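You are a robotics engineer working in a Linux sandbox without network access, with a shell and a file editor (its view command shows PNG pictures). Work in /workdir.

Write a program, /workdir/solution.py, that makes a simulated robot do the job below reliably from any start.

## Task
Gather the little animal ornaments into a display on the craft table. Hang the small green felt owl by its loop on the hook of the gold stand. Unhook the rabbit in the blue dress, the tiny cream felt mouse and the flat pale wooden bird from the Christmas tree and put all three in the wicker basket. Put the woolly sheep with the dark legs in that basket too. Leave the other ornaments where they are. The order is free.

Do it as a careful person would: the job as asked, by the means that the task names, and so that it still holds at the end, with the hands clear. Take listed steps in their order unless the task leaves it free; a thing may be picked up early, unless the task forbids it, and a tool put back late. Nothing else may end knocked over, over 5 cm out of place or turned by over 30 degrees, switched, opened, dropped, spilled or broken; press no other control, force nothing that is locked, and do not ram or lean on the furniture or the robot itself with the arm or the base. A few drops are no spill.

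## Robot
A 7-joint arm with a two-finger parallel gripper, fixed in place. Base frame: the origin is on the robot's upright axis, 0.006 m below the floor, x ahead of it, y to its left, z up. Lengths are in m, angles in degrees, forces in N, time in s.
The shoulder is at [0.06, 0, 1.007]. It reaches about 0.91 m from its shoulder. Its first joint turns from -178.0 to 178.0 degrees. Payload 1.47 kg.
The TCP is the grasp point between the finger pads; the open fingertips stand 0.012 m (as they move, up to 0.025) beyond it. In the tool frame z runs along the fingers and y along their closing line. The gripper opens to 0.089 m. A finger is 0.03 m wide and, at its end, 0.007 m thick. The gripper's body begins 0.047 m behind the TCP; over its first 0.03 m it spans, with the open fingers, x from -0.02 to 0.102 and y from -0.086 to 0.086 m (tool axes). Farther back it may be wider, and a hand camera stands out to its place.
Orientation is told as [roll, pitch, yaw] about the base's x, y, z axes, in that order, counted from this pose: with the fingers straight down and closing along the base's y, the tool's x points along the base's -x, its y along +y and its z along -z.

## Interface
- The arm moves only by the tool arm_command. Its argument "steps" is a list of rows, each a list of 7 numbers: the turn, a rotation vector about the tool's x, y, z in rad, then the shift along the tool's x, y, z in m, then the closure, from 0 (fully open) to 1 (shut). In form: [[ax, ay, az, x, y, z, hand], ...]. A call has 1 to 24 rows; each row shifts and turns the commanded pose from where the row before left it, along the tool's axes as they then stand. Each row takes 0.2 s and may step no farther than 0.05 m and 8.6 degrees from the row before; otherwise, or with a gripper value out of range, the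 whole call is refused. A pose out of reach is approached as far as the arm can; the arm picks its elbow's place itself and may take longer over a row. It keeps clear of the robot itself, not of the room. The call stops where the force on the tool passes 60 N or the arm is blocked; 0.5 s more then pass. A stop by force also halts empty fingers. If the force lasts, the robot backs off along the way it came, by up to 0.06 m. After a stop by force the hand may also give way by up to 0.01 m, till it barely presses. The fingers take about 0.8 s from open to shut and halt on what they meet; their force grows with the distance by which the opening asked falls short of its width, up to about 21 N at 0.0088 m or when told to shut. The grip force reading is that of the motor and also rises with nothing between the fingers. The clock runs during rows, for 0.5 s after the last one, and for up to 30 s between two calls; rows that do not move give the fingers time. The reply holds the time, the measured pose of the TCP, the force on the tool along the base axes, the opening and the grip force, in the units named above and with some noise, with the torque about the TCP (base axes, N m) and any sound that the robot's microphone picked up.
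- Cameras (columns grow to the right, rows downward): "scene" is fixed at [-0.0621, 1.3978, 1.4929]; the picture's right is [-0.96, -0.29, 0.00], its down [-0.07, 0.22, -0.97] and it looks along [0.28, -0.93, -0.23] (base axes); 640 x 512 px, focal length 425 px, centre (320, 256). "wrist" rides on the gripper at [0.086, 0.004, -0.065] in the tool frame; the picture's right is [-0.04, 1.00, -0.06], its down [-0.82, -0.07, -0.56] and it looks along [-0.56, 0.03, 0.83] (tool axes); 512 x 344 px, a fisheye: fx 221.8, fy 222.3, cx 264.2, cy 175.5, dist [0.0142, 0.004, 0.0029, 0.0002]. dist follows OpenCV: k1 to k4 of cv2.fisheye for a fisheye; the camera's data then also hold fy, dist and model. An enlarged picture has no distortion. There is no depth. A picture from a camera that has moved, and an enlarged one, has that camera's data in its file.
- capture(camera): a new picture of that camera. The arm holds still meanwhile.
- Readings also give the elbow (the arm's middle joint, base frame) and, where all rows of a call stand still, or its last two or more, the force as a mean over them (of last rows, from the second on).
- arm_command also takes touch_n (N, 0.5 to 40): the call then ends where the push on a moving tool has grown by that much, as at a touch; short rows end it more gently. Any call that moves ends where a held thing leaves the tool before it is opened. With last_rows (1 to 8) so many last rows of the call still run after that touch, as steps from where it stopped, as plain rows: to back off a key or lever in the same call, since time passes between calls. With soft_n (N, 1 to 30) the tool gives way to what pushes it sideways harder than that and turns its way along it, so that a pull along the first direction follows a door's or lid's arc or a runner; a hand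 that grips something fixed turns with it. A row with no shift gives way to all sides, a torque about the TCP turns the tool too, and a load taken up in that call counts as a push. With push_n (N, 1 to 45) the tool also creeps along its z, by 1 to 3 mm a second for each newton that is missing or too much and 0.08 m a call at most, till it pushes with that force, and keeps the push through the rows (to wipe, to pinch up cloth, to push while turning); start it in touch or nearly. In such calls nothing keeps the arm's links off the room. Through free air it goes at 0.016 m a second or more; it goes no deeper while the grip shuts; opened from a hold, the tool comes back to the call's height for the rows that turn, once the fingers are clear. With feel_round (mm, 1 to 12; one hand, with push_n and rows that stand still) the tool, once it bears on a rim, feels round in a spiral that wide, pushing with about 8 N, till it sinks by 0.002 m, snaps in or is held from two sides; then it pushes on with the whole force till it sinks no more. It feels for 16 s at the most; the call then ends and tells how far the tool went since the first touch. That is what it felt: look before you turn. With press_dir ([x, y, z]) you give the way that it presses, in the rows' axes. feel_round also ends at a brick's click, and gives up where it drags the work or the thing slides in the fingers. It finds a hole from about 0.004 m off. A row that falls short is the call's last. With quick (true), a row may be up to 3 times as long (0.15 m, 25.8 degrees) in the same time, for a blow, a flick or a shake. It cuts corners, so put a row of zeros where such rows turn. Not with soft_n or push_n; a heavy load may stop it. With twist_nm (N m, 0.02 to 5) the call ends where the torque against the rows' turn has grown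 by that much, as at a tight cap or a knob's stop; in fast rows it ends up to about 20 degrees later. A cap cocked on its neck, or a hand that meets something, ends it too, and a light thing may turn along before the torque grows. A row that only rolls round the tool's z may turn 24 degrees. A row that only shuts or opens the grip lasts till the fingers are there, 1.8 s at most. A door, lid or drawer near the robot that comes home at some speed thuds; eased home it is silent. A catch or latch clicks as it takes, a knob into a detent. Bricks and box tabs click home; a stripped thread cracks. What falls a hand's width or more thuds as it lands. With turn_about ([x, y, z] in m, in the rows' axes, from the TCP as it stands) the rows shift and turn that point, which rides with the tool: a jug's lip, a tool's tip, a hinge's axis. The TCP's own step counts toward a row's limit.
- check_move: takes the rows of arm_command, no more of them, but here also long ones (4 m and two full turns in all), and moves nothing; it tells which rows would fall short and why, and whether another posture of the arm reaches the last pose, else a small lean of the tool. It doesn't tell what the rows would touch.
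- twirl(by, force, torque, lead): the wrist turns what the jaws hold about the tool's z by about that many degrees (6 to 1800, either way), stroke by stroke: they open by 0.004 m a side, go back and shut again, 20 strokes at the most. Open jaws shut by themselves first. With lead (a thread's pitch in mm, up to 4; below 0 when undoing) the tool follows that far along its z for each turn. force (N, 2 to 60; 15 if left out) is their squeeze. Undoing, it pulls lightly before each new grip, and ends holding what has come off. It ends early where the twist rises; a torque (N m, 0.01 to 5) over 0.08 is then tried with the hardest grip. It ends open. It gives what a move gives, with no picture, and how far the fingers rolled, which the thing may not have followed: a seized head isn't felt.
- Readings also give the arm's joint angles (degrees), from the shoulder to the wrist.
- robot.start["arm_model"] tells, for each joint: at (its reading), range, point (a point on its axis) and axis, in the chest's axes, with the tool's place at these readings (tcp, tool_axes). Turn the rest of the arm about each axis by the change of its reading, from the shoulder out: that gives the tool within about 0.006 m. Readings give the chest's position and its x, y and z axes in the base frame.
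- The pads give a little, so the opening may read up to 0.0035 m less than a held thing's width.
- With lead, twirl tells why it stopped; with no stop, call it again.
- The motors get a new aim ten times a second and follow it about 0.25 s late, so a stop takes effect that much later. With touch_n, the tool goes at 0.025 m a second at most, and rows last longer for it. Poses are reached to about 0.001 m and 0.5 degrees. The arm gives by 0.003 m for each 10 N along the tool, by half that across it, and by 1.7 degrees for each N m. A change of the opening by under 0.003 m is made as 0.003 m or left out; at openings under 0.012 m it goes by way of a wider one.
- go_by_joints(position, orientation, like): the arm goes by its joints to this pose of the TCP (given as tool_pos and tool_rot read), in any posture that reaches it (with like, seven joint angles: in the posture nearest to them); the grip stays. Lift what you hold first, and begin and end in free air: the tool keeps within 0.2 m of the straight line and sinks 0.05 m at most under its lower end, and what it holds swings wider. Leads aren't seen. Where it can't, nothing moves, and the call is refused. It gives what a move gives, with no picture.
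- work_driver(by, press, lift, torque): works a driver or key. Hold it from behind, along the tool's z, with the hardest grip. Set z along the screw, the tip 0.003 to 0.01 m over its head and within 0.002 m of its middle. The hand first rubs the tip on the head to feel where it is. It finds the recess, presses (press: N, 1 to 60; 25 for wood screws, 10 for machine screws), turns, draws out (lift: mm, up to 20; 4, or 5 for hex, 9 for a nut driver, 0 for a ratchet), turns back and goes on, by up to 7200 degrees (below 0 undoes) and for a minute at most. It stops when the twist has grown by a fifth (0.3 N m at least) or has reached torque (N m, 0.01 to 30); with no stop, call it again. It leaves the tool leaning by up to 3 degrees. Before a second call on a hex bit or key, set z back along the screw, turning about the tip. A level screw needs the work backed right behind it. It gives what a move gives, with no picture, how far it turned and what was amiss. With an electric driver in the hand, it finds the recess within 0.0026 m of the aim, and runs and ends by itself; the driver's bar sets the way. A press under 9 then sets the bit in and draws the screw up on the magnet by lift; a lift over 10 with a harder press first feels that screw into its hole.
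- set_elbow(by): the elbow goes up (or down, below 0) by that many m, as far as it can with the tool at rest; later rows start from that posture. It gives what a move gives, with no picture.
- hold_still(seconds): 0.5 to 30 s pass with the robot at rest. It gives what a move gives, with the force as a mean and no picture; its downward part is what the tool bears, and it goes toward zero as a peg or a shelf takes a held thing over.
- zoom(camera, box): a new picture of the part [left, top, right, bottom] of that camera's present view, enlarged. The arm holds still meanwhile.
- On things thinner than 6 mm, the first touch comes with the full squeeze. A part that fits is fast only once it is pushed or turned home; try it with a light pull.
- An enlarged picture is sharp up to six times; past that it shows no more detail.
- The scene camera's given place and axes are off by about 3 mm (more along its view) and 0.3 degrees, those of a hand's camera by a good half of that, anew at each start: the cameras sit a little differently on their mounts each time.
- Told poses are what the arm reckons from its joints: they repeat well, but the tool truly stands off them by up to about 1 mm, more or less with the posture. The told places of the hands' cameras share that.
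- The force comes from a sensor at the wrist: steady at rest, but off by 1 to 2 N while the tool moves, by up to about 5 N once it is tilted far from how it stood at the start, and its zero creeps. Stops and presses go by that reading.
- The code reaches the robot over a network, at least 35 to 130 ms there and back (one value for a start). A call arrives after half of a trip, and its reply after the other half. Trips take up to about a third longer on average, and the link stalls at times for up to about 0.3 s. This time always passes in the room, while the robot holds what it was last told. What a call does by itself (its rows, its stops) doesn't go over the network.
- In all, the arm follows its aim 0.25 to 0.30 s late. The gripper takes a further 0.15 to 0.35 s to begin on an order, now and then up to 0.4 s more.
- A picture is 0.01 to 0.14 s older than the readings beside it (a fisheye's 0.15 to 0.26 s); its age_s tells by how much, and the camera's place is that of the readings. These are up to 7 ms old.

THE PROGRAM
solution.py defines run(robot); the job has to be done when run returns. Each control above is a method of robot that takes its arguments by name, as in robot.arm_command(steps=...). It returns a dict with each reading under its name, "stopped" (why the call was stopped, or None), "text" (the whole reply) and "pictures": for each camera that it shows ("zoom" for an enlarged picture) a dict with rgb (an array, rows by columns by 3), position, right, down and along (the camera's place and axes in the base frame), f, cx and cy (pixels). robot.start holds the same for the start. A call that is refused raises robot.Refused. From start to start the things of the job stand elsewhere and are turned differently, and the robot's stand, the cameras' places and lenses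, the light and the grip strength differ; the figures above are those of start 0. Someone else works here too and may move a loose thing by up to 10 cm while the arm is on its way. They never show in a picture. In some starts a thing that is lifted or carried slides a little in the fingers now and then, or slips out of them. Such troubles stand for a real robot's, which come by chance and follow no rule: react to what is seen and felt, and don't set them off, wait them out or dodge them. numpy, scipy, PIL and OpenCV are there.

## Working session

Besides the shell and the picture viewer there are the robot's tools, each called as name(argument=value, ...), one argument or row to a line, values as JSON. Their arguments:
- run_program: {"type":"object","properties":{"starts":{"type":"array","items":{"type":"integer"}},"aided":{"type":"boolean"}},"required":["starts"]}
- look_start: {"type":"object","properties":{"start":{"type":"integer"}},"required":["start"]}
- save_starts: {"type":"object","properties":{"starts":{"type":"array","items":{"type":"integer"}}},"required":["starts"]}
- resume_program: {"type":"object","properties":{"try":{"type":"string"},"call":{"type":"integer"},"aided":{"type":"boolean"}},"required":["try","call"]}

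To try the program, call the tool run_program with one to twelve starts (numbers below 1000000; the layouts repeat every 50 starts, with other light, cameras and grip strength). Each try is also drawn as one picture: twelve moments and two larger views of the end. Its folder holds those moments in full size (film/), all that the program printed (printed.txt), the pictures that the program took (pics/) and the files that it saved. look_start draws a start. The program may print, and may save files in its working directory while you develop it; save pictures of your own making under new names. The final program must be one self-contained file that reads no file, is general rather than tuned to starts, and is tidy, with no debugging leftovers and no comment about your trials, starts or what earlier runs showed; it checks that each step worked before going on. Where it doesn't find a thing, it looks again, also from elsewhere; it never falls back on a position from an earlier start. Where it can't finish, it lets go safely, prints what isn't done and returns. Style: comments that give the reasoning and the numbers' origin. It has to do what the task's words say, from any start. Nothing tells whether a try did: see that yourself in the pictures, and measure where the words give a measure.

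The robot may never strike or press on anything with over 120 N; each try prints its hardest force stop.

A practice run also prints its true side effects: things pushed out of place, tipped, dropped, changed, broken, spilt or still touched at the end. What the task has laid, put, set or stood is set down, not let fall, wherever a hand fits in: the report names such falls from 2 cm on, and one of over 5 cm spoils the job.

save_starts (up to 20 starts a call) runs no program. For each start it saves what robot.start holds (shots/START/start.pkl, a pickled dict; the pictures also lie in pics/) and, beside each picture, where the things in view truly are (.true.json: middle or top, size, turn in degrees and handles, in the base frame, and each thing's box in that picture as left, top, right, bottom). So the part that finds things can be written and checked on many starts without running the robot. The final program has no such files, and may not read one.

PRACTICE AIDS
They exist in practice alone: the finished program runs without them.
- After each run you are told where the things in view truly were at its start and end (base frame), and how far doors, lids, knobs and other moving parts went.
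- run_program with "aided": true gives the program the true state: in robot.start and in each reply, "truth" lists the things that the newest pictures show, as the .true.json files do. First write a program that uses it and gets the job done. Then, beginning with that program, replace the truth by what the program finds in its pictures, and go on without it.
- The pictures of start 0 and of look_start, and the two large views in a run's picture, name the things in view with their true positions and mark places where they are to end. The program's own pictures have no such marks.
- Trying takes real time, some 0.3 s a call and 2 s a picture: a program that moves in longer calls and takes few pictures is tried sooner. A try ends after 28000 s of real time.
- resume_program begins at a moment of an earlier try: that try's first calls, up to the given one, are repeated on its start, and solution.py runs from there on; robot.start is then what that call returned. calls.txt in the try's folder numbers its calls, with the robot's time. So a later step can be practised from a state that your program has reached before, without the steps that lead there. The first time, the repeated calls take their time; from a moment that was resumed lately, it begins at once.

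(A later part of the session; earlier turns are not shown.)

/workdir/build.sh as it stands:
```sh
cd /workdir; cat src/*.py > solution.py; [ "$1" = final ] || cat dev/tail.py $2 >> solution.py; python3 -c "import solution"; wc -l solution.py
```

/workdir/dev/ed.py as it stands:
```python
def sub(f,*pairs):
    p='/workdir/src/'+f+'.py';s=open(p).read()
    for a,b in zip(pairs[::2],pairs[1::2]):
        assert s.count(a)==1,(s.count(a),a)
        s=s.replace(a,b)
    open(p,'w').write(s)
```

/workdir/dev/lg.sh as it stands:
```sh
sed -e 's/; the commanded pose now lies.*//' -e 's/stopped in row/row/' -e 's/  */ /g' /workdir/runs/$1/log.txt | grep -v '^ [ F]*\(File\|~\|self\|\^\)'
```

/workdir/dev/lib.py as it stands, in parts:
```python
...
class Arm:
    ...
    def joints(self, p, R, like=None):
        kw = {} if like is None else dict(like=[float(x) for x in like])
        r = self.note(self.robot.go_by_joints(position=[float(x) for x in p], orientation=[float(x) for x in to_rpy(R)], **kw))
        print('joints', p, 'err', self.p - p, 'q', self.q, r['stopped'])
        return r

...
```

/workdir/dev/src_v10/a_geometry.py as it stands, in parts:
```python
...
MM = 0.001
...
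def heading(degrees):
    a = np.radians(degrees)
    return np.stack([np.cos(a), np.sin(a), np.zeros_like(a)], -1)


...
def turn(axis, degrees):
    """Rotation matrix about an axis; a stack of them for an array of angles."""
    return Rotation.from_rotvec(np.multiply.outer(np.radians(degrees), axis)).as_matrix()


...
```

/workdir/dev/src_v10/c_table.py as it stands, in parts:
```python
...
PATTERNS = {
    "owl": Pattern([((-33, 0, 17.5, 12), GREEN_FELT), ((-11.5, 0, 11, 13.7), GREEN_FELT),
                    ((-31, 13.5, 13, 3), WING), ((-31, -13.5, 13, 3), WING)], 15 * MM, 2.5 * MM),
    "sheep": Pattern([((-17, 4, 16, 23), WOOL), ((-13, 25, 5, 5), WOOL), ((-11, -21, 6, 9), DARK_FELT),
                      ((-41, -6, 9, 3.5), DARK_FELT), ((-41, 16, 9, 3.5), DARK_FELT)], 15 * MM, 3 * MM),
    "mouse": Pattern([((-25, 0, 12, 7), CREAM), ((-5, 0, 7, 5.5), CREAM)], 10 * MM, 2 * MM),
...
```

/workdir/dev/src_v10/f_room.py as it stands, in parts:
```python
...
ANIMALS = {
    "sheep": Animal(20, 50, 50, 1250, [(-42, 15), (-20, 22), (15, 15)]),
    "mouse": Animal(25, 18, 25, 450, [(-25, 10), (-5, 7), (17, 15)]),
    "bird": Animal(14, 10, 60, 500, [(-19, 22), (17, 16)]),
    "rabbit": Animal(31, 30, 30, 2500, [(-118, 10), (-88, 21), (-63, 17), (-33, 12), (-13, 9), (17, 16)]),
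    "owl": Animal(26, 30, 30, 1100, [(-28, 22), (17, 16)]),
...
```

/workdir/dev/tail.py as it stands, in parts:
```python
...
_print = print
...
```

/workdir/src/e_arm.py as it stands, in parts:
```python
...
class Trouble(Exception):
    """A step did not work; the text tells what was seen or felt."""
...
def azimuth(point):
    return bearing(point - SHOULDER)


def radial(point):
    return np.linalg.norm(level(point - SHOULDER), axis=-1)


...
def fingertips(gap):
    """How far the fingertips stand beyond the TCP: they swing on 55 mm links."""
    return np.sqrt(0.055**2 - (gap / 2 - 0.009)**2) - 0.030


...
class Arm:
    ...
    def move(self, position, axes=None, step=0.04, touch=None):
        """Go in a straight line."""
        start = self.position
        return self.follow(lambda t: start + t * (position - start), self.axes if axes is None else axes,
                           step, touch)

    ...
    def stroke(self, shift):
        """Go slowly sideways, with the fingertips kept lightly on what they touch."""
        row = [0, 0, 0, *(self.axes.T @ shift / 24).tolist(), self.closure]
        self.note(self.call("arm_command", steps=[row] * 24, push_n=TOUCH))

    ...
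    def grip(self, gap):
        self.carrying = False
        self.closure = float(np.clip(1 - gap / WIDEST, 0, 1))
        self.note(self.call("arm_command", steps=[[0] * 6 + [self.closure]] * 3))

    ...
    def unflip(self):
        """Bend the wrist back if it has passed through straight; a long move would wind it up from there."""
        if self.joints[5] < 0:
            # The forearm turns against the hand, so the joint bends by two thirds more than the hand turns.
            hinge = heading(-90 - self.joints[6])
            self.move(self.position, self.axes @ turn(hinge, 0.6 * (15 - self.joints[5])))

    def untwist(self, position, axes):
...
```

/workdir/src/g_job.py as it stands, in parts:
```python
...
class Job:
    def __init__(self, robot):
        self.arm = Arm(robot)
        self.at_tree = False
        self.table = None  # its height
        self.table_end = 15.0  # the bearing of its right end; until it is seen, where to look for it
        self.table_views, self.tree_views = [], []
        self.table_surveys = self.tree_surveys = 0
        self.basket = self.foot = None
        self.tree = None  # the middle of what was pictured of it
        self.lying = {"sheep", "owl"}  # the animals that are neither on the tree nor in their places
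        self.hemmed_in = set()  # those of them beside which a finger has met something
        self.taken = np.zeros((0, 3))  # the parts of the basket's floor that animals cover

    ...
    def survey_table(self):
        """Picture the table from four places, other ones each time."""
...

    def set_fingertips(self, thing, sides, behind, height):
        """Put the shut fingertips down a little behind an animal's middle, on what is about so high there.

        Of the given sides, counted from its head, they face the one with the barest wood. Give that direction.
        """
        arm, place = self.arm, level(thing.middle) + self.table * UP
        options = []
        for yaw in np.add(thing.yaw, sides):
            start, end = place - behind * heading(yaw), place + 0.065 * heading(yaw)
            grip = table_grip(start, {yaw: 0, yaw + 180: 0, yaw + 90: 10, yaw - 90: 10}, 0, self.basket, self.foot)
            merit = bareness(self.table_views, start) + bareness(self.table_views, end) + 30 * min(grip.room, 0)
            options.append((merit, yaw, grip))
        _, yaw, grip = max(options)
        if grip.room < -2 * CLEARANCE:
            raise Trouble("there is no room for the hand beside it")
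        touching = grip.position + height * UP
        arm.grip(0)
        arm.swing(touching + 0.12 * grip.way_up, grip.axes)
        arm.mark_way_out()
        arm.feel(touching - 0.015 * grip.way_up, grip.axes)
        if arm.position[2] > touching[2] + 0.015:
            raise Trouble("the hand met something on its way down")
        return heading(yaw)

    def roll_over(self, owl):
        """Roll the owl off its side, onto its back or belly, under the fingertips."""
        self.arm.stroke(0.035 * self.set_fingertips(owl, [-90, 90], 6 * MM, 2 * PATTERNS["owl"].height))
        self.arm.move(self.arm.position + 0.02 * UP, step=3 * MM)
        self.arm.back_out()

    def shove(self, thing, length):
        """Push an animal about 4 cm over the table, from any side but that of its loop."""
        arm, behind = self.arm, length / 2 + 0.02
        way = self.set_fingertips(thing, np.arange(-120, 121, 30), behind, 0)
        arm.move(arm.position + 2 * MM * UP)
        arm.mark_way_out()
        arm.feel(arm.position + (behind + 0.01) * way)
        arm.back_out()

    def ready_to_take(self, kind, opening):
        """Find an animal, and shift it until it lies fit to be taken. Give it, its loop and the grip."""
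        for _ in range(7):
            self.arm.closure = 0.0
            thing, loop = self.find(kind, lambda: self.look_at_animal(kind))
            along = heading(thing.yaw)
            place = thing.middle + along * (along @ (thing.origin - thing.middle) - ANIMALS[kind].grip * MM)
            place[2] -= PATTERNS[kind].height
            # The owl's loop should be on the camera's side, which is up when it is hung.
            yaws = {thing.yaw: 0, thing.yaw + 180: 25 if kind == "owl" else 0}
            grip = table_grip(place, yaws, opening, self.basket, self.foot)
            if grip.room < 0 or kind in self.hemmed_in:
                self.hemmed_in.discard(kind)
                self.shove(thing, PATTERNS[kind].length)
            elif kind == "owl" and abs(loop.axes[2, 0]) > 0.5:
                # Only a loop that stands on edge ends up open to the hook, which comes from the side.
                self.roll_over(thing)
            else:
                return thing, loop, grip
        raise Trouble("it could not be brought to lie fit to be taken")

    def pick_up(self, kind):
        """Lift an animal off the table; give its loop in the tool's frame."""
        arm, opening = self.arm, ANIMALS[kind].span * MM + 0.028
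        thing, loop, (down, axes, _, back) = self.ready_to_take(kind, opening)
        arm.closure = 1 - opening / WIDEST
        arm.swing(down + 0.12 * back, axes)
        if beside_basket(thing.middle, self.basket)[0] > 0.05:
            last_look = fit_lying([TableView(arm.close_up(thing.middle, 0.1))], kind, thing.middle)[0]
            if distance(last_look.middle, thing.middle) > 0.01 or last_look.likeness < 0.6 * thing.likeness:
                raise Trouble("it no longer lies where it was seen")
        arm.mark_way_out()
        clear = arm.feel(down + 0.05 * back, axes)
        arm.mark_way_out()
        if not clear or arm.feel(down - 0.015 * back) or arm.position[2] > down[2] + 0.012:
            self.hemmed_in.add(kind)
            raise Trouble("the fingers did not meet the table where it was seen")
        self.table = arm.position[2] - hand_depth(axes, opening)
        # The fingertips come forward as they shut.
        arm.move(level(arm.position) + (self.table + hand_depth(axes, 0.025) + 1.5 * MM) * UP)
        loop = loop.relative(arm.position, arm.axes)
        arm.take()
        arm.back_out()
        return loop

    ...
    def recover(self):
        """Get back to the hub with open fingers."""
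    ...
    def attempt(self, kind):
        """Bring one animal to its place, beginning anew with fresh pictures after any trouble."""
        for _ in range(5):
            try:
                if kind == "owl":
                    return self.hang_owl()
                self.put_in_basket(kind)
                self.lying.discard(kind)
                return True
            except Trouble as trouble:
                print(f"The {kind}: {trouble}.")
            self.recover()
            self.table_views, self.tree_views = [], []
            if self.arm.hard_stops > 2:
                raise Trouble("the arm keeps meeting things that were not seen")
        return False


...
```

```bash
cd /workdir/dev; python3 - <<'E'
from ed import *
sub('e_arm',
'''            # The forearm turns against the hand, so the joint bends by two thirds more than the hand turns.
            hinge = heading(-90 - self.joints[6])
            self.move(self.position, self.axes @ turn(hinge, 0.6 * (15 - self.joints[5])))
''','''            hinge = heading(-90 - self.joints[6])  # that joint's axis in the tool's frame, by the arm's model
            self.move(self.position, self.axes @ turn(hinge, 10 - self.joints[5]))
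''')
sub('g_job',
'''    def set_fingertips(self, thing, sides, behind, height):
''','''    def set_fingertips(self, thing, yaws, behind, height):
''',
'''        Of the given sides, counted from its head, they face the one with the barest wood. Give that direction.
''','''        Of the given directions they face the one with the barest wood; give that one.
''',
'for yaw in np.add(thing.yaw, sides):','for yaw in yaws:',
'''    def roll_over(self, owl):
        """Roll the owl off its side, onto its back or belly, under the fingertips."""
        self.arm.stroke(0.035 * self.set_fingertips(owl, [-90, 90], 6 * MM, 2 * PATTERNS["owl"].height))
''','''    def drag(self, thing, kind, yaws, length):
        """Slide or roll an animal over the table under the fingertips."""
        self.arm.stroke(length * self.set_fingertips(thing, yaws, 6 * MM, 2 * PATTERNS[kind].height))
''',
'''    def shove(self, thing, length):
''','''    def shove(self, thing, kind):
''',
'arm, behind = self.arm, length / 2 + 0.02','arm, behind = self.arm, PATTERNS[kind].length / 2 + 0.02',
'np.arange(-120, 121, 30), behind','thing.yaw + np.arange(-120, 121, 30), behind',
'''            if grip.room < 0 or kind in self.hemmed_in:
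                self.hemmed_in.discard(kind)
                self.shove(thing, PATTERNS[kind].length)
''','''            cramped = grip.room < 0 or kind in self.hemmed_in
            self.hemmed_in.discard(kind)
            inward = azimuth(place) + np.arange(120, 241, 30)
            if cramped and radial(place) > radial(self.foot.middle) - 0.05:
                # Behind the stand there are boxes, and their card cannot be told from bare wood.
                self.drag(thing, kind, inward, 0.06)
            elif cramped:
                self.shove(thing, kind)
''',
'''                self.roll_over(thing)
''','''                # This stroke rolls the owl by a quarter turn, onto its back or belly.
                self.drag(thing, kind, [thing.yaw - 90, thing.yaw + 90], 0.035)
''')
E
cat > x14.py <<'E'

def _run(robot):
    job = Job(robot); job.table_end = azimuth(np.array([0.291, 0.35, 0])) - 25
    job.survey_table(); job.hemmed_in.add('sheep'); _print(job.attempt('sheep')); job.recover()
E
cd ..; sh build.sh dev dev/x14.py; sed -n 1,175p src/c_table.py
```

```text
1724 solution.py


# ----------------------------------------------------------------------------
# Seeing the things on the table
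# ----------------------------------------------------------------------------


class TableView(View):
    """A picture of the table, with its tones told against those of the wood."""

    def __init__(self, picture):
        super().__init__(picture)
        # The table top is by far the largest bright, warm surface in view. Warmth is capped, or the
        # gold foot would outshine it; the lowest rows show the hand.
        red, _, blue = np.moveaxis(blur(self.rgb, 2), -1, 0)
        warmth = np.minimum(1.3 * red - blue, 0.55 * red)
        warmth[-len(warmth) // 5:] = 0
        tones = self.tones()
        coarseness = np.log(blur(np.abs(tones[..., 0] - blur(tones[..., 0], 1.2)), 2) + 0.002)
        tones = np.dstack([tones, coarseness])
        tones -= np.median(tones[warmth > 0.7 * np.percentile(warmth, 95)], 0)
        self.gold = tones[..., 2]
        # A tint is brightness, redness, yellowness and coarseness, scaled to a like spread on bare wood.
        self.tint = tones * np.float32([0.2, 1, 1, 0.08])
        self.wood = np.abs(blur(self.tint[..., :3], 1)).max(2) < 0.07


def table_places(height, spacing):
    """A level grid over what the arm reaches ahead of it and to its sides."""
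    places = grid(np.arange(-0.25, 1.05, spacing), np.arange(-1, 1, spacing), [height])
    return places[np.abs(np.linalg.norm(places[:, :2], axis=1) - 0.66) < 0.39]


def table_height(views):
    """The height at which the wood's grain and outline agree between the views."""
    details = []
    for view in views:
        bright = cv2.erode(np.uint8(view.tint[..., 0] > -0.07), np.ones((7, 7)))
        detail = (blur(view.tint, 0.7) - blur(view.tint, 3)) * [3, 1, 1, 0]
        details.append(np.clip(detail, -0.02, 0.02) * (bright * (blur(view.wood, 15) > 0.4))[..., None])

    def agreement(height):
        seen = np.array([v.sample(d, table_places(height, 4 * MM)) for v, d in zip(views, details)])
        return (seen.sum(0)**2).sum() / ((seen**2).sum() + 1e-9)

    rough = max(np.arange(0.6, 0.95, 8 * MM), key=agreement)
    return float(max(rough + MM * np.arange(-8, 9), key=agreement))


class Pattern:
    """How a thing looks from above: patches of tint, with a margin of bare wood around them.

    Each patch is (x, y, half length, half width) in mm and a tint. `height` is that of its widest
    outline over the table; `squareness` is 2 for ellipses and more for rounded boxes.
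    """

    def __init__(self, patches, height, spacing, squareness=2):
        self.height = height
        self.hue = np.multiply(patches[0][1], [0, 1, 1, 1])  # what is left of its main tint in any shade
        self.radius = MM * min(patches[0][0][2:])
        steps = spacing * np.arange(-40, 41)
        points = grid(steps, steps, [0]) @ turn(UP, 17)  # askew, so no row runs along an edge
        tints, used = np.zeros((len(points), 4)), np.zeros(len(points), bool)
        for patch, tint in patches:
            offsets, halves = points[:, :2] - MM * np.array(patch[:2]), MM * np.array(patch[2:])
            tints[np.linalg.norm(offsets / halves, squareness, axis=1) < 1] = tint
            used |= np.linalg.norm(offsets / (halves + 3 * spacing), squareness, axis=1) < 1
        self.points, self.inside = points[used], tints[used].any(1)
        self.middle, self.length = self.points[self.inside].mean(0), np.ptp(self.points[self.inside], axis=0).max()
        sides = (unit(self.points - self.middle + 1e-9) @ heading(np.arange(0.0, 360, 20)).T > 0.9)
        sides[self.inside] = False
        self.sides = np.float32(sides / sides.sum(0))  # weights that average the margin sector by sector
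        # Tints far outside the pattern's own belong to the floor or the tree, and must not dominate.
        slack = 0.3 * np.ptp(tints, axis=0)
        self.lowest, self.highest = np.float32([tints.min(0) - slack, tints.max(0) + slack])
        self.slopes = np.float32(np.linalg.qr(self.points + UP)[0])
        self.tints = self.evened(np.float32(tints[used]))

    def evened(self, tints):
        """Tints without their mean and without any steady slope, such as the edge of a shadow gives."""
        return tints - self.slopes @ (self.slopes.T @ tints)

    def spill(self, tints):
        """How far the hue goes on past the outline on its worst side: about 1 on the tip of a larger thing."""
        hue = tints @ np.float32(self.hue)
        sides = hue @ self.sides
        wood = np.median(sides, 1)
        return (sides.max(1) - wood) / np.maximum(hue[:, self.inside].mean(1) - wood, 1e-6)

    def likeness(self, views, positions, rotations):
        """Correlation with the pictures, 1 at best; contrasts as faint as the grain count little."""
        points, values = placed(self.points, positions, rotations), []
        for view in views:
            tints = view.sample(view.tint, points)
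            seen = self.evened(np.clip(tints, self.lowest, self.highest))
            spread = np.sqrt(((seen**2).mean((1, 2)) + 0.015**2) * (self.tints**2).mean())
            # Wicker and gold share their hue with the floor beyond the table's edge.
            doubt = 0.4 * ramp(self.spill(tints), 0.8, 1.2) if self.hue[2] < 0 else 0
            values.append((seen * self.tints).mean((1, 2)) / spread * (1 - doubt))
        # The two best views count: the hand or the basket may hide a thing from the others.
        return np.sort(values, 0)[-2:].mean(0)


# Tints as measured against the wood. The animals lie with the knot at the origin and the loop along x.
GREEN_FELT, WING = (0.06, -0.13, -0.02, 0), (0.05, -0.07, -0.04, 0)
WOOL, DARK_FELT = (0.08, -0.10, -0.08, 0), (-0.07, 0, -0.15, 0)
CREAM, BLUE_FELT = (0.04, -0.09, -0.13, 0), (0.04, -0.2, -0.26, 0)
WICKER, GOLD = (-0.03, 0, 0.09, 0.09), (0, -0.05, 0.25, 0)
PATTERNS = {
    "owl": Pattern([((-33, 0, 17.5, 12), GREEN_FELT), ((-11.5, 0, 11, 13.7), GREEN_FELT),
                    ((-31, 13.5, 13, 3), WING), ((-31, -13.5, 13, 3), WING)], 15 * MM, 2.5 * MM),
    "sheep": Pattern([((-17, 4, 16, 23), WOOL), ((-13, 25, 5, 5), WOOL), ((-11, -21, 6, 9), DARK_FELT),
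                      ((-41, -6, 9, 3.5), DARK_FELT), ((-41, 16, 9, 3.5), DARK_FELT)], 15 * MM, 3 * MM),
    "mouse": Pattern([((-25, 0, 12, 7), CREAM), ((-5, 0, 7, 5.5), CREAM)], 10 * MM, 2 * MM),
    "bird": Pattern([((-20, 0, 10, 22), CREAM), ((-10, -2, 8, 10), CREAM), ((-25, -19, 5, 8), CREAM),
                     ((-17, 22, 4, 8), CREAM)], 4 * MM, 2.5 * MM),
    "rabbit": Pattern([((-84, 0, 25, 21), BLUE_FELT), ((-62, 0, 19, 16), BLUE_FELT), ((-33, 0, 10, 11), CREAM),
                       ((-12, 0, 12, 7), CREAM), ((-119, 0, 10, 9), CREAM)], 20 * MM, 4 * MM),
    "basket": Pattern([((0, 0, 134, 97), WICKER)], 88 * MM, 9 * MM, squareness=7),
    "foot": Pattern([((0, 0, 58, 58), GOLD)], 6 * MM, 6 * MM),
}


class Lying(NamedTuple):
    likeness: float
    middle: np.ndarray
    yaw: float
    origin: np.ndarray


def fit_lying(views, kind, middle):
    """A thing near a guess at its middle, fitted both ways round: the likelier way first."""
    pattern = PATTERNS[kind]

    def pose(rows):
        # The last parameter's sign tells which side is up.
        R = turn(UP, rows[:, 3]) @ turn(X, 180 * (rows[:, 4] < 0))
        return rows[:, :3] - R @ pattern.middle, R

    def score(rows):
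        return pattern.likeness(views, *pose(rows))

    # Only several views can tell the height.
    reach, rise = 0.12 * pattern.length, 4 * MM if len(views) > 1 else 0
    rows = np.append(middle, [0, 0]) + grid([0], [0], [0], np.arange(0, 360, 20), [-1, 1])
    rough, _ = climb(score, rows, [reach, reach, rise, 10, 0], rounds=4, samples=150)
    fits = []
    for yaw in rough[3], rough[3] + 180:
        sides = [climb(score, [*rough[:3], yaw, side], [reach / 2, reach / 2, rise, 5, 0], rounds=5, samples=50)
                 for side in (-1, 1)]
        best, likeness = max(sides, key=lambda side: side[1])
        fits.append(Lying(likeness, best[:3], best[3], pose(best[None])[0][0]))
    return sorted(fits, key=lambda fit: -fit.likeness)


def lying_candidates(views, kind, table, near=None):
    """The likeliest things of a kind on the table, or within a shove of a place on it; best first."""
    pattern = PATTERNS[kind]
    places = table_places(table + pattern.height, max(5 * MM, pattern.radius / 6))
    if near is not None:
        places = places[np.linalg.norm(level(places - near), axis=1) < 0.14]
    ring = pattern.radius * heading(np.arange(0.0, 360, 30))
    inner, outer = places[:, None] + 0.6 * ring[::3], places[:, None] + ring * (1.3 + 0.02 / pattern.radius)
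    # A cheap first sieve: the right hue in the middle, and wood rather than that hue around it.
    merits = []
    for view in views:
        hue = np.clip(view.tint @ pattern.hue / (pattern.hue @ pattern.hue), 0, 0.8)
        merits.append((view.sample(hue, inner).mean(1) - view.sample(hue, outer).mean(1))
                      * np.sqrt(view.sample(view.wood, outer).mean(1)))
    chosen = best_apart(places, np.sort(merits, 0)[-2:].mean(0), 0.03 + pattern.radius, 6 if near is None else 3)
    fits = [fit_lying(views, kind, places[i])[0] for i in chosen]
    return sorted(fits, key=lambda fit: -fit.likeness)


# The stand's 6 mm rod from its upturned tip down to the middle of its foot, with the hook along x.
```

resume_program(
  try="086_start465",
  call=74,
)

```text
start 465: the program ran to its end; ended at 475 s after 174 calls; force stops 0; side effects: none; picture: runs/090_start465/film.png
truly, at the start (base frame, m): felt owl ornament middle [0.431, 0.313, 0.765], turned 46.0 degrees; display stand hook top [0.553, 0.463, 1.054], turned -117.0 degrees; wooden bird ornament middle [0.568, -0.226, 1.382], turned -45.0 degrees; wicker basket middle [0.152, 0.501, 0.799], turned 50.0 degrees; felt rabbit ornament middle [0.626, -0.288, 1.581], turned -45.0 degrees; felt mouse ornament middle [0.603, -0.209, 1.509], turned -45.0 degrees; felt sheep ornament middle [0.366, 0.208, 0.764], turned 47.0 degrees; large lace bow middle [0.477, -0.328, 1.118], turned -45.0 degrees; teal paper honeycomb ball middle [0.732, -0.006, 1.294], turned -45.0 degrees; large ribbon bow middle [0.5, -0.407, 1.23], turned -45.0 degrees; pink paper honeycomb drop middle [0.537, -0.4, 1.055], turned -45.0 degrees; knitted skate ornament middle [0.564, -0.456, 1.317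], turned -45.0 degrees; mint bauble middle [0.689, -0.169, 1.576], turned -45.0 degrees; bauble middle [0.744, 0.156, 1.035], turned -45.0 degrees; large bead garland middle [0.692, -0.42, 1.214]
truly, at the end (base frame, m): felt owl ornament middle [0.431, 0.313, 0.765], turned 46.0 degrees; display stand hook top [0.553, 0.463, 1.054], turned -117.0 degrees; wooden bird ornament middle [0.568, -0.226, 1.382], turned -45.0 degrees; wicker basket middle [0.152, 0.501, 0.799], turned 50.0 degrees; felt rabbit ornament middle [0.626, -0.288, 1.581], turned -45.0 degrees; felt mouse ornament middle [0.603, -0.209, 1.509], turned -45.0 degrees; felt sheep ornament middle [0.403, 0.62, 0.764], turned -151.0 degrees
truly, parts that move: green fold-out ornament cover turns from 0 (shut) to 355 (open) degrees: -0 at the start, -0 to -0 on the way, -0 at the end; right table drawer slides from 0 (shut) to 320 (open) mm: 0 at the start, 0 to 0 on the way, 0 at the end; brown fold-out ornament cover turns from 0 (shut) to 355 (open) degrees: 354.8 at the start, 354.8 to 354.8 on the way, 354.8 at the end
The sheep: the fingers did not meet the table where it was seen.
The sheep: the fingers did not meet the table where it was seen.
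The sheep: the fingers did not meet the table where it was seen.
The sheep: the fingers did not meet the table where it was seen.
The sheep: the fingers did not meet the table where it was seen.
False
```

resume_program(
  try="086_start465",
  call=110,
)

```text
start 465: the program ran to its end; ended at 543 s after 179 calls; force stops 0; side effects: none; picture: runs/091_start465/film.png
truly, at the start (base frame, m): felt owl ornament middle [0.431, 0.313, 0.765], turned 46.0 degrees; display stand hook top [0.553, 0.463, 1.054], turned -117.0 degrees; wooden bird ornament middle [0.568, -0.226, 1.382], turned -45.0 degrees; wicker basket middle [0.152, 0.501, 0.799], turned 50.0 degrees; felt rabbit ornament middle [0.626, -0.288, 1.581], turned -45.0 degrees; felt mouse ornament middle [0.603, -0.209, 1.509], turned -45.0 degrees; felt sheep ornament middle [0.366, 0.208, 0.764], turned 47.0 degrees; large lace bow middle [0.477, -0.328, 1.118], turned -45.0 degrees; teal paper honeycomb ball middle [0.732, -0.006, 1.294], turned -45.0 degrees; large ribbon bow middle [0.5, -0.407, 1.23], turned -45.0 degrees; pink paper honeycomb drop middle [0.537, -0.4, 1.055], turned -45.0 degrees; knitted skate ornament middle [0.564, -0.456, 1.317], turned -45.0 degrees; mint bauble middle [0.689, -0.169, 1.576], turned -45.0 degrees; bauble middle [0.744, 0.156, 1.035], turned -45.0 degrees; large bead garland middle [0.692, -0.42, 1.214]
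truly, at the end (base frame, m): felt owl ornament middle [0.431, 0.313, 0.765], turned 46.0 degrees; display stand hook top [0.553, 0.463, 1.054], turned -117.0 degrees; wooden bird ornament middle [0.568, -0.226, 1.382], turned -45.0 degrees; wicker basket middle [0.152, 0.501, 0.799], turned 50.0 degrees; felt rabbit ornament middle [0.626, -0.288, 1.581], turned -45.0 degrees; felt mouse ornament middle [0.603, -0.209, 1.509], turned -45.0 degrees; felt sheep ornament middle [0.395, 0.679, 0.764], turned -165.0 degrees
truly, parts that move: green fold-out ornament cover turns from 0 (shut) to 355 (open) degrees: -0 at the start, -0 to -0 on the way, -0 at the end; brown fold-out ornament cover turns from 0 (shut) to 355 (open) degrees: 354.8 at the start, 354.8 to 354.8 on the way, 354.8 at the end
The sheep: the fingers did not meet the table where it was seen.
The sheep: the fingers did not meet the table where it was seen.
The sheep: the fingers did not meet the table where it was seen.
The sheep: the fingers did not meet the table where it was seen.
The sheep: the fingers did not meet the table where it was seen.
False
```

```bash
cd /workdir; for r in 090 091; do sh dev/lg.sh ${r}_start465 | grep -E "fit:sheep/2|set_fing|stroke|drag|shove|PRINT|pick_up" | cut -c1-150; done
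```

```text
 FIT Lying fit:sheep/2 likeness=0.7 middle=[0.396 0.616 0.76 ] yaw=122.6 origin=[0.387 0.634 0.76 ]
19 set_fingertips:1351 t160 [0.399 0.548 0.889] [ 70 27 -13 101 12 35 -11] [ 0.5 -0.2 0.4] 0.0 23.0
20 set_fingertips:1352 t162 [0.394 0.622 0.912] [ 63 52 -2 51 2 74 -60] [ 0.3 -0.1 0.2] 0.0 22.8
21 set_fingertips:1354 t167 [0.394 0.621 0.803] [ 62 60 -1 52 1 67 -60] [ 0.3 -0.1 0.1] 0.0 22.0 row 24: TOUCH
22 stroke:780 t173 [0.424 0.57 0.781] [ 58 53 -1 69 1 58 -65] [ 0.3 -0.1 0.1] 0.0 22.2
23 drag:1362 t175 [0.425 0.57 0.801] [ 58 51 -1 68 1 60 -65] [0.3 0. 0. ] 0.0 22.5
24 drag:1363 t178 [0.393 0.622 0.911] [ 62 51 0 51 0 74 -59] [0.3 0. 0.1] 0.0 22.4
 FIT Lying fit:sheep/2 likeness=0.74 middle=[0.4 0.614 0.761] yaw=122.54 origin=[0.392 0.632 0.761]
29 pick_up:1406 t187 [0.402 0.613 0.883] [ 60 53 2 52 -2 73 -60] [0.4 0. 0.3] 0.0775 0.0
31 pick_up:1412 t192 [0.4 0.614 0.813] [ 60 59 2 52 -2 68 -61] [ 0.9 -0.3 1.7] 0.078 0.9
32 pick_up:1414 t193 [0.4 0.614 0.812] [ 60 59 2 53 -2 68 -61] [-0.6 -0.3 2. ] 0.0775 0.1 row 3: TOUCH
PRINT The sheep: the fingers did not meet the table where it was seen.
 FIT Lying fit:sheep/2 likeness=0.73 middle=[0.399 0.614 0.764] yaw=122.53 origin=[0.39 0.632 0.764]
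53 set_fingertips:1351 t231 [0.404 0.547 0.89 ] [ 68 27 -12 100 12 35 -11] [ 0.3 -0.2 0.2] 0.0 15.3
54 set_fingertips:1352 t233 [0.398 0.62 0.912] [ 64 48 -6 57 5 69 -32] [0.1 0. 0.4] 0.0 15.6
55 set_fingertips:1354 t238 [0.4 0.621 0.802] [ 64 61 -6 52 6 67 -32] [ 0.1 -0.3 0.5] 0.0 15.5 row 24: TOUCH
56 stroke:780 t244 [0.4 0.561 0.795] [ 63 47 -6 78 6 54 -36] [-0.2 -0.4 1.6] 0.0 15.3
57 drag:1362 t246 [0.4 0.561 0.815] [ 63 45 -6 78 6 57 -35] [ 0. -0.2 0.1] 0.0 15.6
58 drag:1363 t248 [0.399 0.62 0.912] [ 64 49 -6 56 4 70 -32] [ 0.1 -0.4 0. ] 0.0 15.2
 FIT Lying fit:sheep/2 likeness=0.74 middle=[0.4 0.612 0.767] yaw=123.19 origin=[0.391 0.63 0.767]
63 pick_up:1406 t258 [0.4 0.613 0.888] [ 60 53 1 52 -1 74 -62] [ 0.4 -0.2 0.2] 0.0775 0.0
65 pick_up:1412 t263 [0.4 0.612 0.818] [ 60 58 1 54 -1 68 -61] [0.2 0. 0.2] 0.0775 0.1
66 pick_up:1414 t264 [0.401 0.613 0.813] [ 60 58 2 54 -2 68 -61] [-0.2 -0.4 0.8] 0.0775 0.1 row 3: TOUCH
PRINT The sheep: the fingers did not meet the table where it was seen.
 FIT Lying fit:sheep/2 likeness=0.73 middle=[0.401 0.611 0.76 ] yaw=124.21 origin=[0.392 0.629 0.76 ]
87 set_fingertips:1351 t297 [0.405 0.545 0.889] [ 69 27 -13 101 12 35 -11] [ 0.6 -0.3 0.2] 0.0 22.7
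88 set_fingertips:1352 t298 [0.405 0.616 0.912] [ 67 53 -13 49 11 75 -4] [ 0.3 -0.2 0.1] 0.0 23.1
89 set_fingertips:1354 t304 [0.404 0.617 0.802] [ 66 61 -11 52 11 68 -4] [ 0.4 -0.2 0.2] 0.0 22.5 row 24: TOUCH
90 stroke:780 t309 [0.375 0.565 0.787] [ 69 46 -12 81 10 53 -6] [0.4 0. 0.3] 0.0 22.9
91 drag:1362 t312 [0.375 0.564 0.807] [ 69 44 -12 80 10 55 -5] [ 0.2 -0.1 0.2] 0.0 23.1
92 drag:1363 t314 [0.405 0.615 0.912] [ 66 53 -11 49 9 76 -3] [ 0.2 -0.3 0.1] 0.0 21.9
 FIT Lying fit:sheep/2 likeness=0.73 middle=[0.401 0.611 0.76 ] yaw=123.43 origin=[0.392 0.629 0.76 ]
97 pick_up:1406 t324 [0.401 0.61 0.88 ] [ 60 52 1 54 -1 72 -62] [0.1 0. 0.1] 0.078 0.1
99 pick_up:1412 t328 [0.401 0.611 0.812] [ 60 58 1 55 -2 67 -62] [0. 0. 2.2] 0.078 0.6
100 pick_up:1414 t329 [0.401 0.611 0.812] [ 60 58 2 55 -2 67 -62] [ 0. -0.8 2.1] 0.078 0.4 row 3: TOUCH
PRINT The sheep: the fingers did not meet the table where it was seen.
 FIT Lying fit:sheep/2 likeness=0.73 middle=[0.399 0.612 0.763] yaw=122.52 origin=[0.391 0.63 0.763]
121 set_fingertips:1351 t363 [0.405 0.543 0.889] [ 70 27 -15 101 13 35 -12] [ 0.3 -0.4 0.3] 0.0 19.7
122 set_fingertips:1352 t365 [0.399 0.617 0.914] [ 65 51 -8 51 6 74 -32] [ 0.2 -0.2 0.2] 0.0 20.2
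123 set_fingertips:1354 t370 [0.399 0.618 0.802] [ 64 60 -6 53 6 66 -32] [ 0.2 -0.2 0.3] 0.0 19.7 row 24: TOUCH
124 stroke:780 t376 [0.401 0.558 0.793] [ 63 47 -6 78 6 54 -36] [0.2 0. 0.2] 0.0 20.5
125 drag:1362 t378 [0.4 0.558 0.813] [ 63 45 -6 78 5 57 -35] [ 0.1 -0.2 0. ] 0.0 20.4
126 drag:1363 t381 [0.398 0.617 0.914] [ 64 51 -5 51 4 74 -31] [ 0. -0.1 0.2] 0.0 20.3
 FIT Lying fit:sheep/2 likeness=0.75 middle=[0.404 0.607 0.764] yaw=119.14 origin=[0.396 0.626 0.764]
131 pick_up:1406 t391 [0.405 0.606 0.886] [ 60 52 0 54 0 72 -58] [ 0.4 -0.4 0.4] 0.078 0.2
133 pick_up:1412 t395 [0.404 0.607 0.815] [ 60 58 1 54 -1 69 -58] [ 0.1 -0.2 0.1] 0.078 0.0
134 pick_up:1414 t396 [0.404 0.607 0.813] [ 60 58 1 54 -1 68 -58] [ 0. -0.3 0.6] 0.078 0.2 row 3: TOUCH
PRINT The sheep: the fingers did not meet the table where it was seen.
 FIT Lying fit:sheep/2 likeness=0.75 middle=[0.404 0.607 0.768] yaw=119.31 origin=[0.396 0.626 0.768]
155 set_fingertips:1351 t434 [0.409 0.539 0.888] [ 68 26 -13 102 11 35 -11] [0.4 0. 0.5] 0.0 21.1
156 set_fingertips:1352 t435 [0.407 0.612 0.913] [ 66 51 -11 52 9 74 -4] [ 0.1 -0.1 1.1] 0.0 21.9
157 set_fingertips:1354 t441 [0.407 0.612 0.802] [ 66 60 -12 54 12 66 -5] [ 0.2 -0.1 0.2] 0.0 21.1 row 24: TOUCH
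158 stroke:780 t446 [0.377 0.561 0.786] [ 69 46 -12 82 11 53 -6] [ 0.2 -0.1 0.4] 0.0 21.6
159 drag:1362 t448 [0.378 0.561 0.807] [ 70 44 -12 81 11 55 -6] [ 0.2 -0.2 0.1] 0.0 21.1
160 drag:1363 t451 [0.406 0.613 0.913] [ 66 52 -12 50 9 75 -3] [ 0.1 -0.2 0.1] 0.0 21.2
 FIT Lying fit:sheep/2 likeness=0.75 middle=[0.404 0.607 0.764] yaw=118.12 origin=[0.397 0.626 0.764]
165 pick_up:1406 t460 [0.405 0.607 0.887] [ 60 52 0 54 0 72 -58] [ 0.3 -0.4 0.3] 0.078 0.0
167 pick_up:1412 t464 [0.403 0.606 0.814] [ 62 57 -3 56 2 67 -58] [ 0.1 -0.5 0.3] 0.0775 0.0
168 pick_up:1414 t466 [0.403 0.607 0.813] [ 62 57 -3 56 2 67 -58] [-0.3 -0.3 1. ] 0.078 0.2 row 3: TOUCH
PRINT The sheep: the fingers did not meet the table where it was seen.
 FIT Lying fit:sheep/2 likeness=0.73 middle=[0.397 0.675 0.766] yaw=118.18 origin=[0.39 0.694 0.766]
19 set_fingertips:1351 t227 [0.388 0.571 0.9 ] [ 70 28 -12 96 11 38 -10] [ 0.5 -0.1 0.4] 0.0 15.5
20 set_fingertips:1352 t229 [0.399 0.681 0.927] [ 70 50 -12 58 11 54 -5] [ 0.4 -0.1 0.5] 0.0 15.6
21 set_fingertips:1354 t234 [0.399 0.68 0.809] [ 70 56 -10 66 12 38 -6] [ 0.6 -0.1 0.3] 0.0 14.9
22 set_fingertips:1354 t235 [0.399 0.68 0.805] [ 70 56 -10 66 12 38 -6] [ 0.4 -0.2 0.5] 0.0 15.0 row 3: TOUCH
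23 stroke:780 t241 [0.375 0.633 0.788] [71 47 -9 87 12 27 -8] [ 0.5 -0.1 0.6] 0.0 15.2
24 drag:1362 t244 [0.376 0.633 0.807] [71 45 -9 87 12 29 -7] [ 0.4 -0.1 0.4] 0.0 15.5
25 drag:1363 t246 [0.399 0.681 0.927] [ 69 50 -10 57 9 54 -4] [ 0.7 -0.3 0. ] 0.0 15.0
 FIT Lying fit:sheep/2 likeness=0.72 middle=[0.398 0.674 0.766] yaw=118.92 origin=[0.391 0.693 0.766]
30 pick_up:1406 t255 [0.397 0.674 0.893] [ 49 55 14 55 18 58 -70] [ 0. -0.2 -0.1] 0.0775 0.1
32 pick_up:1412 t259 [0.399 0.673 0.823] [ 50 59 12 58 21 51 -75] [ 0.3 -0.4 0.2] 0.0775 0.0
33 pick_up:1414 t260 [0.399 0.673 0.814] [ 50 60 13 59 20 50 -75] [ 0.6 -0.2 0.9] 0.0775 0.2 row 4: TOUCH
PRINT The sheep: the fingers did not meet the table where it was seen.
 FIT Lying fit:sheep/2 likeness=0.72 middle=[0.399 0.674 0.762] yaw=119.08 origin=[0.391 0.693 0.762]
54 set_fingertips:1351 t297 [0.389 0.571 0.9 ] [ 70 28 -12 97 11 37 -10] [ 0.6 -0.4 0.4] 0.0 22.6
55 set_fingertips:1352 t298 [0.398 0.681 0.925] [ 60 53 1 50 12 61 -37] [ 0.4 -0.1 0.1] 0.0 22.4
56 set_fingertips:1354 t304 [0.399 0.682 0.805] [ 61 59 0 60 15 45 -41] [ 0.6 -0.2 0.4] 0.0 22.9
57 set_fingertips:1354 t305 [0.399 0.682 0.805] [ 61 59 0 59 15 45 -41] [ 0.4 -0.1 0.3] 0.0 23.5 row 3: TOUCH
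58 stroke:780 t310 [0.402 0.628 0.792] [ 58 49 2 80 16 35 -46] [ 0.6 -0.3 2.4] 0.0 22.5
59 drag:1362 t312 [0.402 0.627 0.811] [ 58 47 2 80 16 37 -46] [ 0.4 -0.2 0.3] 0.0 22.7
60 drag:1363 t315 [0.398 0.681 0.924] [ 60 53 1 51 12 60 -37] [ 0.1 -0.3 0.4] 0.0 21.8
 FIT Lying fit:sheep/2 likeness=0.71 middle=[0.399 0.669 0.757] yaw=116.55 origin=[0.392 0.688 0.757]
65 pick_up:1406 t323 [0.401 0.669 0.884] [ 54 56 9 52 11 60 -63] [0.3 0.1 0.3] 0.078 0.0
67 pick_up:1412 t327 [0.399 0.669 0.813] [ 54 62 9 51 11 57 -64] [ 0.1 -0.1 0.8] 0.078 0.0
68 pick_up:1414 t328 [0.4 0.669 0.812] [ 54 62 9 52 11 56 -64] [-0.1 0. 0.9] 0.078 0.5 row 3: TOUCH
PRINT The sheep: the fingers did not meet the table where it was seen.
 FIT Lying fit:sheep/2 likeness=0.72 middle=[0.4 0.667 0.768] yaw=114.94 origin=[0.394 0.686 0.768]
89 set_fingertips:1351 t362 [0.39 0.57 0.899] [ 70 28 -12 97 11 38 -10] [ 0.4 -0.1 0.3] 0.0 19.3
90 set_fingertips:1352 t363 [0.4 0.672 0.925] [ 61 50 -2 56 14 58 -38] [ 0.5 -0.3 0.4] 0.0 20.3
91 set_fingertips:1354 t369 [0.399 0.673 0.806] [ 60 57 1 63 15 44 -42] [ 0.4 -0.2 0.1] 0.0 20.2
92 set_fingertips:1354 t370 [0.399 0.672 0.804] [ 60 57 1 63 14 44 -42] [ 0.4 -0.5 0.5] 0.0 20.2 row 2: TOUCH
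93 stroke:780 t376 [0.403 0.62 0.782] [ 56 49 3 81 16 34 -47] [ 0.2 -0.4 0.2] 0.0 19.9
94 drag:1362 t378 [0.403 0.619 0.802] [ 57 47 3 82 16 36 -47] [ 0.1 -0.2 0.2] 0.0 19.7
95 drag:1363 t381 [0.4 0.673 0.926] [ 60 50 2 55 11 58 -37] [ 0.3 -0.2 0.1] 0.0 20.4
 FIT Lying fit:sheep/2 likeness=0.73 middle=[0.396 0.668 0.765] yaw=109.09 origin=[0.392 0.688 0.765]
100 pick_up:1406 t391 [0.397 0.668 0.89 ] [ 56 54 7 54 11 60 -54] [ 0.3 -0.1 0.2] 0.078 0.1
102 pick_up:1412 t395 [0.396 0.667 0.821] [ 56 58 6 58 14 52 -58] [ 0.2 -0.4 0.2] 0.078 0.0
103 pick_up:1414 t396 [0.397 0.667 0.817] [ 56 58 6 59 13 51 -58] [-0.1 -0.6 1.1] 0.078 0.3 row 3: TOUCH
PRINT The sheep: the fingers did not meet the table where it was seen.
 FIT Lying fit:sheep/2 likeness=0.72 middle=[0.396 0.668 0.767] yaw=109.31 origin=[0.392 0.688 0.767]
124 set_fingertips:1351 t435 [0.389 0.571 0.899] [ 70 29 -12 96 11 38 -11] [0.5 0.1 0.5] 0.0 21.6
125 set_fingertips:1352 t436 [0.396 0.675 0.927] [ 62 50 -2 56 14 58 -38] [ 0.2 -0.1 0.7] 0.0 21.5
126 set_fingertips:1354 t442 [0.396 0.674 0.809] [ 61 56 0 64 15 44 -41] [ 0.4 -0.3 0.3] 0.0 21.1
127 set_fingertips:1354 t443 [0.396 0.674 0.804] [ 61 57 0 64 15 43 -41] [ 0.4 -0.2 0.1] 0.0 21.6 row 3: TOUCH
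128 stroke:780 t448 [0.399 0.623 0.784] [ 57 49 3 82 17 34 -47] [ 0.4 -0.3 0.2] 0.0 21.4
129 drag:1362 t450 [0.398 0.623 0.804] [ 58 47 2 81 16 36 -46] [ 0.3 -0.2 0. ] 0.0 21.0
130 drag:1363 t453 [0.395 0.674 0.926] [ 60 49 1 57 12 57 -37] [ 0.4 -0.2 -0.1] 0.0 21.5
 FIT Lying fit:sheep/2 likeness=0.71 middle=[0.393 0.667 0.765] yaw=105.52 origin=[0.39 0.687 0.765]
135 pick_up:1406 t462 [0.395 0.665 0.89 ] [ 57 52 6 58 12 56 -51] [ 0.2 -0.3 0.1] 0.0775 0.2
137 pick_up:1412 t466 [0.393 0.667 0.821] [ 56 56 6 62 12 48 -53] [ 0.2 -0.2 0.3] 0.0775 0.1
138 pick_up:1414 t467 [0.393 0.668 0.816] [ 57 56 5 62 13 48 -54] [-0.2 -0.3 0.5] 0.078 0.0 row 4: TOUCH
PRINT The sheep: the fingers did not meet the table where it was seen.
 FIT Lying fit:sheep/2 likeness=0.72 middle=[0.395 0.667 0.766] yaw=110.26 origin=[0.39 0.687 0.766]
159 set_fingertips:1351 t500 [0.392 0.569 0.899] [ 69 28 -11 97 10 38 -10] [ 0.2 -0.1 0.3] 0.0 20.3
160 set_fingertips:1352 t501 [0.395 0.674 0.926] [ 61 50 -1 56 14 58 -38] [0.1 0. 0.6] 0.0 21.1
161 set_fingertips:1354 t507 [0.395 0.671 0.81 ] [ 60 56 1 64 14 44 -41] [ 0.1 -0.4 0.3] 0.0 20.9
162 set_fingertips:1354 t508 [0.395 0.672 0.804] [ 60 56 1 64 14 43 -41] [ 0.3 -0.6 0.5] 0.0 20.2 row 4: TOUCH
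163 stroke:780 t513 [0.397 0.618 0.782] [ 57 48 3 83 16 33 -47] [ 0.1 -0.3 0.2] 0.0 20.5
164 drag:1362 t516 [0.398 0.619 0.802] [ 57 46 3 83 16 35 -46] [ 0.2 -0.3 0.1] 0.0 20.3
165 drag:1363 t519 [0.396 0.675 0.926] [ 60 50 2 56 11 58 -37] [ 0. -0.4 0.3] 0.0 20.4
 FIT Lying fit:sheep/2 likeness=0.73 middle=[0.393 0.666 0.766] yaw=105.42 origin=[0.39 0.686 0.766]
170 pick_up:1406 t528 [0.394 0.665 0.892] [ 56 51 6 58 11 57 -51] [ 0.3 -0.3 0.1] 0.0775 0.0
172 pick_up:1412 t532 [0.392 0.667 0.821] [ 56 56 7 62 11 49 -53] [ 0.2 -0.1 0. ] 0.0775 0.1
173 pick_up:1414 t533 [0.392 0.667 0.815] [ 56 56 7 62 11 48 -53] [ 0.1 -0.5 0.8] 0.0775 0.6 row 4: TOUCH
PRINT The sheep: the fingers did not meet the table where it was seen.
```

```bash
cd /workdir/dev; python3 - <<'E'
from ed import *
sub('g_job',
'''    def set_fingertips(self, thing, yaws, behind, height):
''','''    def set_fingertips(self, thing, sides, behind, height):
''',
'''        Of the given directions they face the one with the barest wood; give that one.
''','''        Of the given sides, counted from its head, they face the one with the barest wood. Give that direction.
''',
'for yaw in yaws:','for yaw in np.add(thing.yaw, sides):',
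'''    def drag(self, thing, kind, yaws, length):
        """Slide or roll an animal over the table under the fingertips."""
        self.arm.stroke(length * self.set_fingertips(thing, yaws, 6 * MM, 2 * PATTERNS[kind].height))
''','''    def roll_over(self, owl):
        """Roll the owl off its side, onto its back or belly, under the fingertips."""
        self.arm.stroke(0.035 * self.set_fingertips(owl, [-90, 90], 6 * MM, 2 * PATTERNS["owl"].height))
''',
'thing.yaw + np.arange(-120, 121, 30), behind','np.arange(-120, 121, 30), behind',
'''            cramped = grip.room < 0 or kind in self.hemmed_in
            self.hemmed_in.discard(kind)
            inward = azimuth(place) + np.arange(120, 241, 30)
            if cramped and radial(place) > radial(self.foot.middle) - 0.05:
                # Behind the stand there are boxes, and their card cannot be told from bare wood.
                self.drag(thing, kind, inward, 0.06)
            elif cramped:
                self.shove(thing, kind)
''','''            if grip.room < 0 or self.blocked[kind] == 3:
                self.blocked[kind] = 0
                self.shove(thing, kind)
''',
'''                # This stroke rolls the owl by a quarter turn, onto its back or belly.
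                self.drag(thing, kind, [thing.yaw - 90, thing.yaw + 90], 0.035)
''','''                self.roll_over(thing)
''',
'''            # The owl's loop should be on the camera's side, which is up when it is hung.
            yaws = {thing.yaw: 0, thing.yaw + 180: 25 if kind == "owl" else 0}
''','''            # Card boxes look like bare wood. Where a finger has met one, the hand is turned to get past it.
            yaw = thing.yaw + (0, 55, -55, 0)[self.blocked[kind]]
            # The owl's loop should be on the camera's side, which is up when it is hung.
            yaws = {yaw: 0, yaw + 180: 25 if kind == "owl" else 0}
''',
'''        self.hemmed_in = set()  # those of them beside which a finger has met something
''','''        self.blocked = dict.fromkeys(ANIMALS, 0)  # how often a finger has met something where each lies
''',
'''            self.hemmed_in.add(kind)
            raise Trouble("the fingers did not meet the table where it was seen")
''','''            self.blocked[kind] += 1
            raise Trouble("the fingers did not meet the table where it was seen")
        self.blocked[kind] = 0
''',
'''        for _ in range(5):
            try:
                if kind == "owl":''','''        for _ in range(7):
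            try:
                if kind == "owl":''')
E
cat > x14.py <<'E'

def _run(robot):
    job = Job(robot); job.table_end = azimuth(np.array([0.291, 0.35, 0])) - 25
    job.survey_table(); job.blocked['sheep'] = 1; _print(job.attempt('sheep')); job.recover()
E
cd ..; sh build.sh dev dev/x14.py
```

```text
1721 solution.py
```

resume_program(
  try="086_start465",
  call=74,
)

```text
start 465: the program ran to its end; ended at 208 s after 45 calls; force stops 0; side effects: none; picture: runs/092_start465/film.png
truly, at the start (base frame, m): felt owl ornament middle [0.431, 0.313, 0.765], turned 46.0 degrees; display stand hook top [0.553, 0.463, 1.054], turned -117.0 degrees; wooden bird ornament middle [0.568, -0.226, 1.382], turned -45.0 degrees; wicker basket middle [0.152, 0.501, 0.799], turned 50.0 degrees; felt rabbit ornament middle [0.626, -0.288, 1.581], turned -45.0 degrees; felt mouse ornament middle [0.603, -0.209, 1.509], turned -45.0 degrees; felt sheep ornament middle [0.366, 0.208, 0.764], turned 47.0 degrees; large lace bow middle [0.477, -0.328, 1.118], turned -45.0 degrees; teal paper honeycomb ball middle [0.732, -0.006, 1.294], turned -45.0 degrees; large ribbon bow middle [0.5, -0.407, 1.23], turned -45.0 degrees; pink paper honeycomb drop middle [0.537, -0.4, 1.055], turned -45.0 degrees; knitted skate ornament middle [0.564, -0.456, 1.317], turned -45.0 degrees; mint bauble middle [0.689, -0.169, 1.576], turned -45.0 degrees; bauble middle [0.744, 0.156, 1.035], turned -45.0 degrees; large bead garland middle [0.692, -0.42, 1.214]
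truly, at the end (base frame, m): felt owl ornament middle [0.431, 0.313, 0.765], turned 46.0 degrees; display stand hook top [0.553, 0.463, 1.054], turned -117.0 degrees; wooden bird ornament middle [0.568, -0.226, 1.382], turned -45.0 degrees; wicker basket middle [0.152, 0.502, 0.799], turned 50.0 degrees; felt rabbit ornament middle [0.626, -0.288, 1.581], turned -45.0 degrees; felt mouse ornament middle [0.603, -0.209, 1.509], turned -45.0 degrees; felt sheep ornament middle [0.191, 0.498, 0.774], turned 106.0 degrees
truly, parts that move: green fold-out ornament cover turns from 0 (shut) to 355 (open) degrees: -0 at the start, -0 to -0 on the way, -0 at the end; brown fold-out ornament cover turns from 0 (shut) to 355 (open) degrees: 354.8 at the start, 354.8 to 354.8 on the way, 354.8 at the end
The sheep: it slipped from the fingers.
True
```

resume_program(
  try="086_start465",
  call=110,
)

```text
start 465: the program ran to its end; ended at 273 s after 43 calls; force stops 0; side effects: none; picture: runs/093_start465/film.png
truly, at the start (base frame, m): felt owl ornament middle [0.431, 0.313, 0.765], turned 46.0 degrees; display stand hook top [0.553, 0.463, 1.054], turned -117.0 degrees; wooden bird ornament middle [0.568, -0.226, 1.382], turned -45.0 degrees; wicker basket middle [0.152, 0.501, 0.799], turned 50.0 degrees; felt rabbit ornament middle [0.626, -0.288, 1.581], turned -45.0 degrees; felt mouse ornament middle [0.603, -0.209, 1.509], turned -45.0 degrees; felt sheep ornament middle [0.366, 0.208, 0.764], turned 47.0 degrees; large lace bow middle [0.477, -0.328, 1.118], turned -45.0 degrees; teal paper honeycomb ball middle [0.732, -0.006, 1.294], turned -45.0 degrees; large ribbon bow middle [0.5, -0.407, 1.23], turned -45.0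 degrees; pink paper honeycomb drop middle [0.537, -0.4, 1.055], turned -45.0 degrees; knitted skate ornament middle [0.564, -0.456, 1.317], turned -45.0 degrees; mint bauble middle [0.689, -0.169, 1.576], turned -45.0 degrees; bauble middle [0.744, 0.156, 1.035], turned -45.0 degrees; large bead garland middle [0.692, -0.42, 1.214]
truly, at the end (base frame, m): felt owl ornament middle [0.431, 0.313, 0.765], turned 46.0 degrees; display stand hook top [0.553, 0.463, 1.054], turned -117.0 degrees; wooden bird ornament middle [0.568, -0.226, 1.382], turned -45.0 degrees; wicker basket middle [0.152, 0.501, 0.799], turned 50.0 degrees; felt rabbit ornament middle [0.626, -0.288, 1.581], turned -45.0 degrees; felt mouse ornament middle [0.603, -0.209, 1.509], turned -45.0 degrees; felt sheep ornament middle [0.14, 0.5, 0.772], turned -1.0 degrees
truly, parts that move: green fold-out ornament cover turns from 0 (shut) to 355 (open) degrees: -0 at the start, -0 to -0 on the way, -0 at the end; brown fold-out ornament cover turns from 0 (shut) to 355 (open) degrees: 354.8 at the start, 354.8 to 354.8 on the way, 354.8 at the end
True
```

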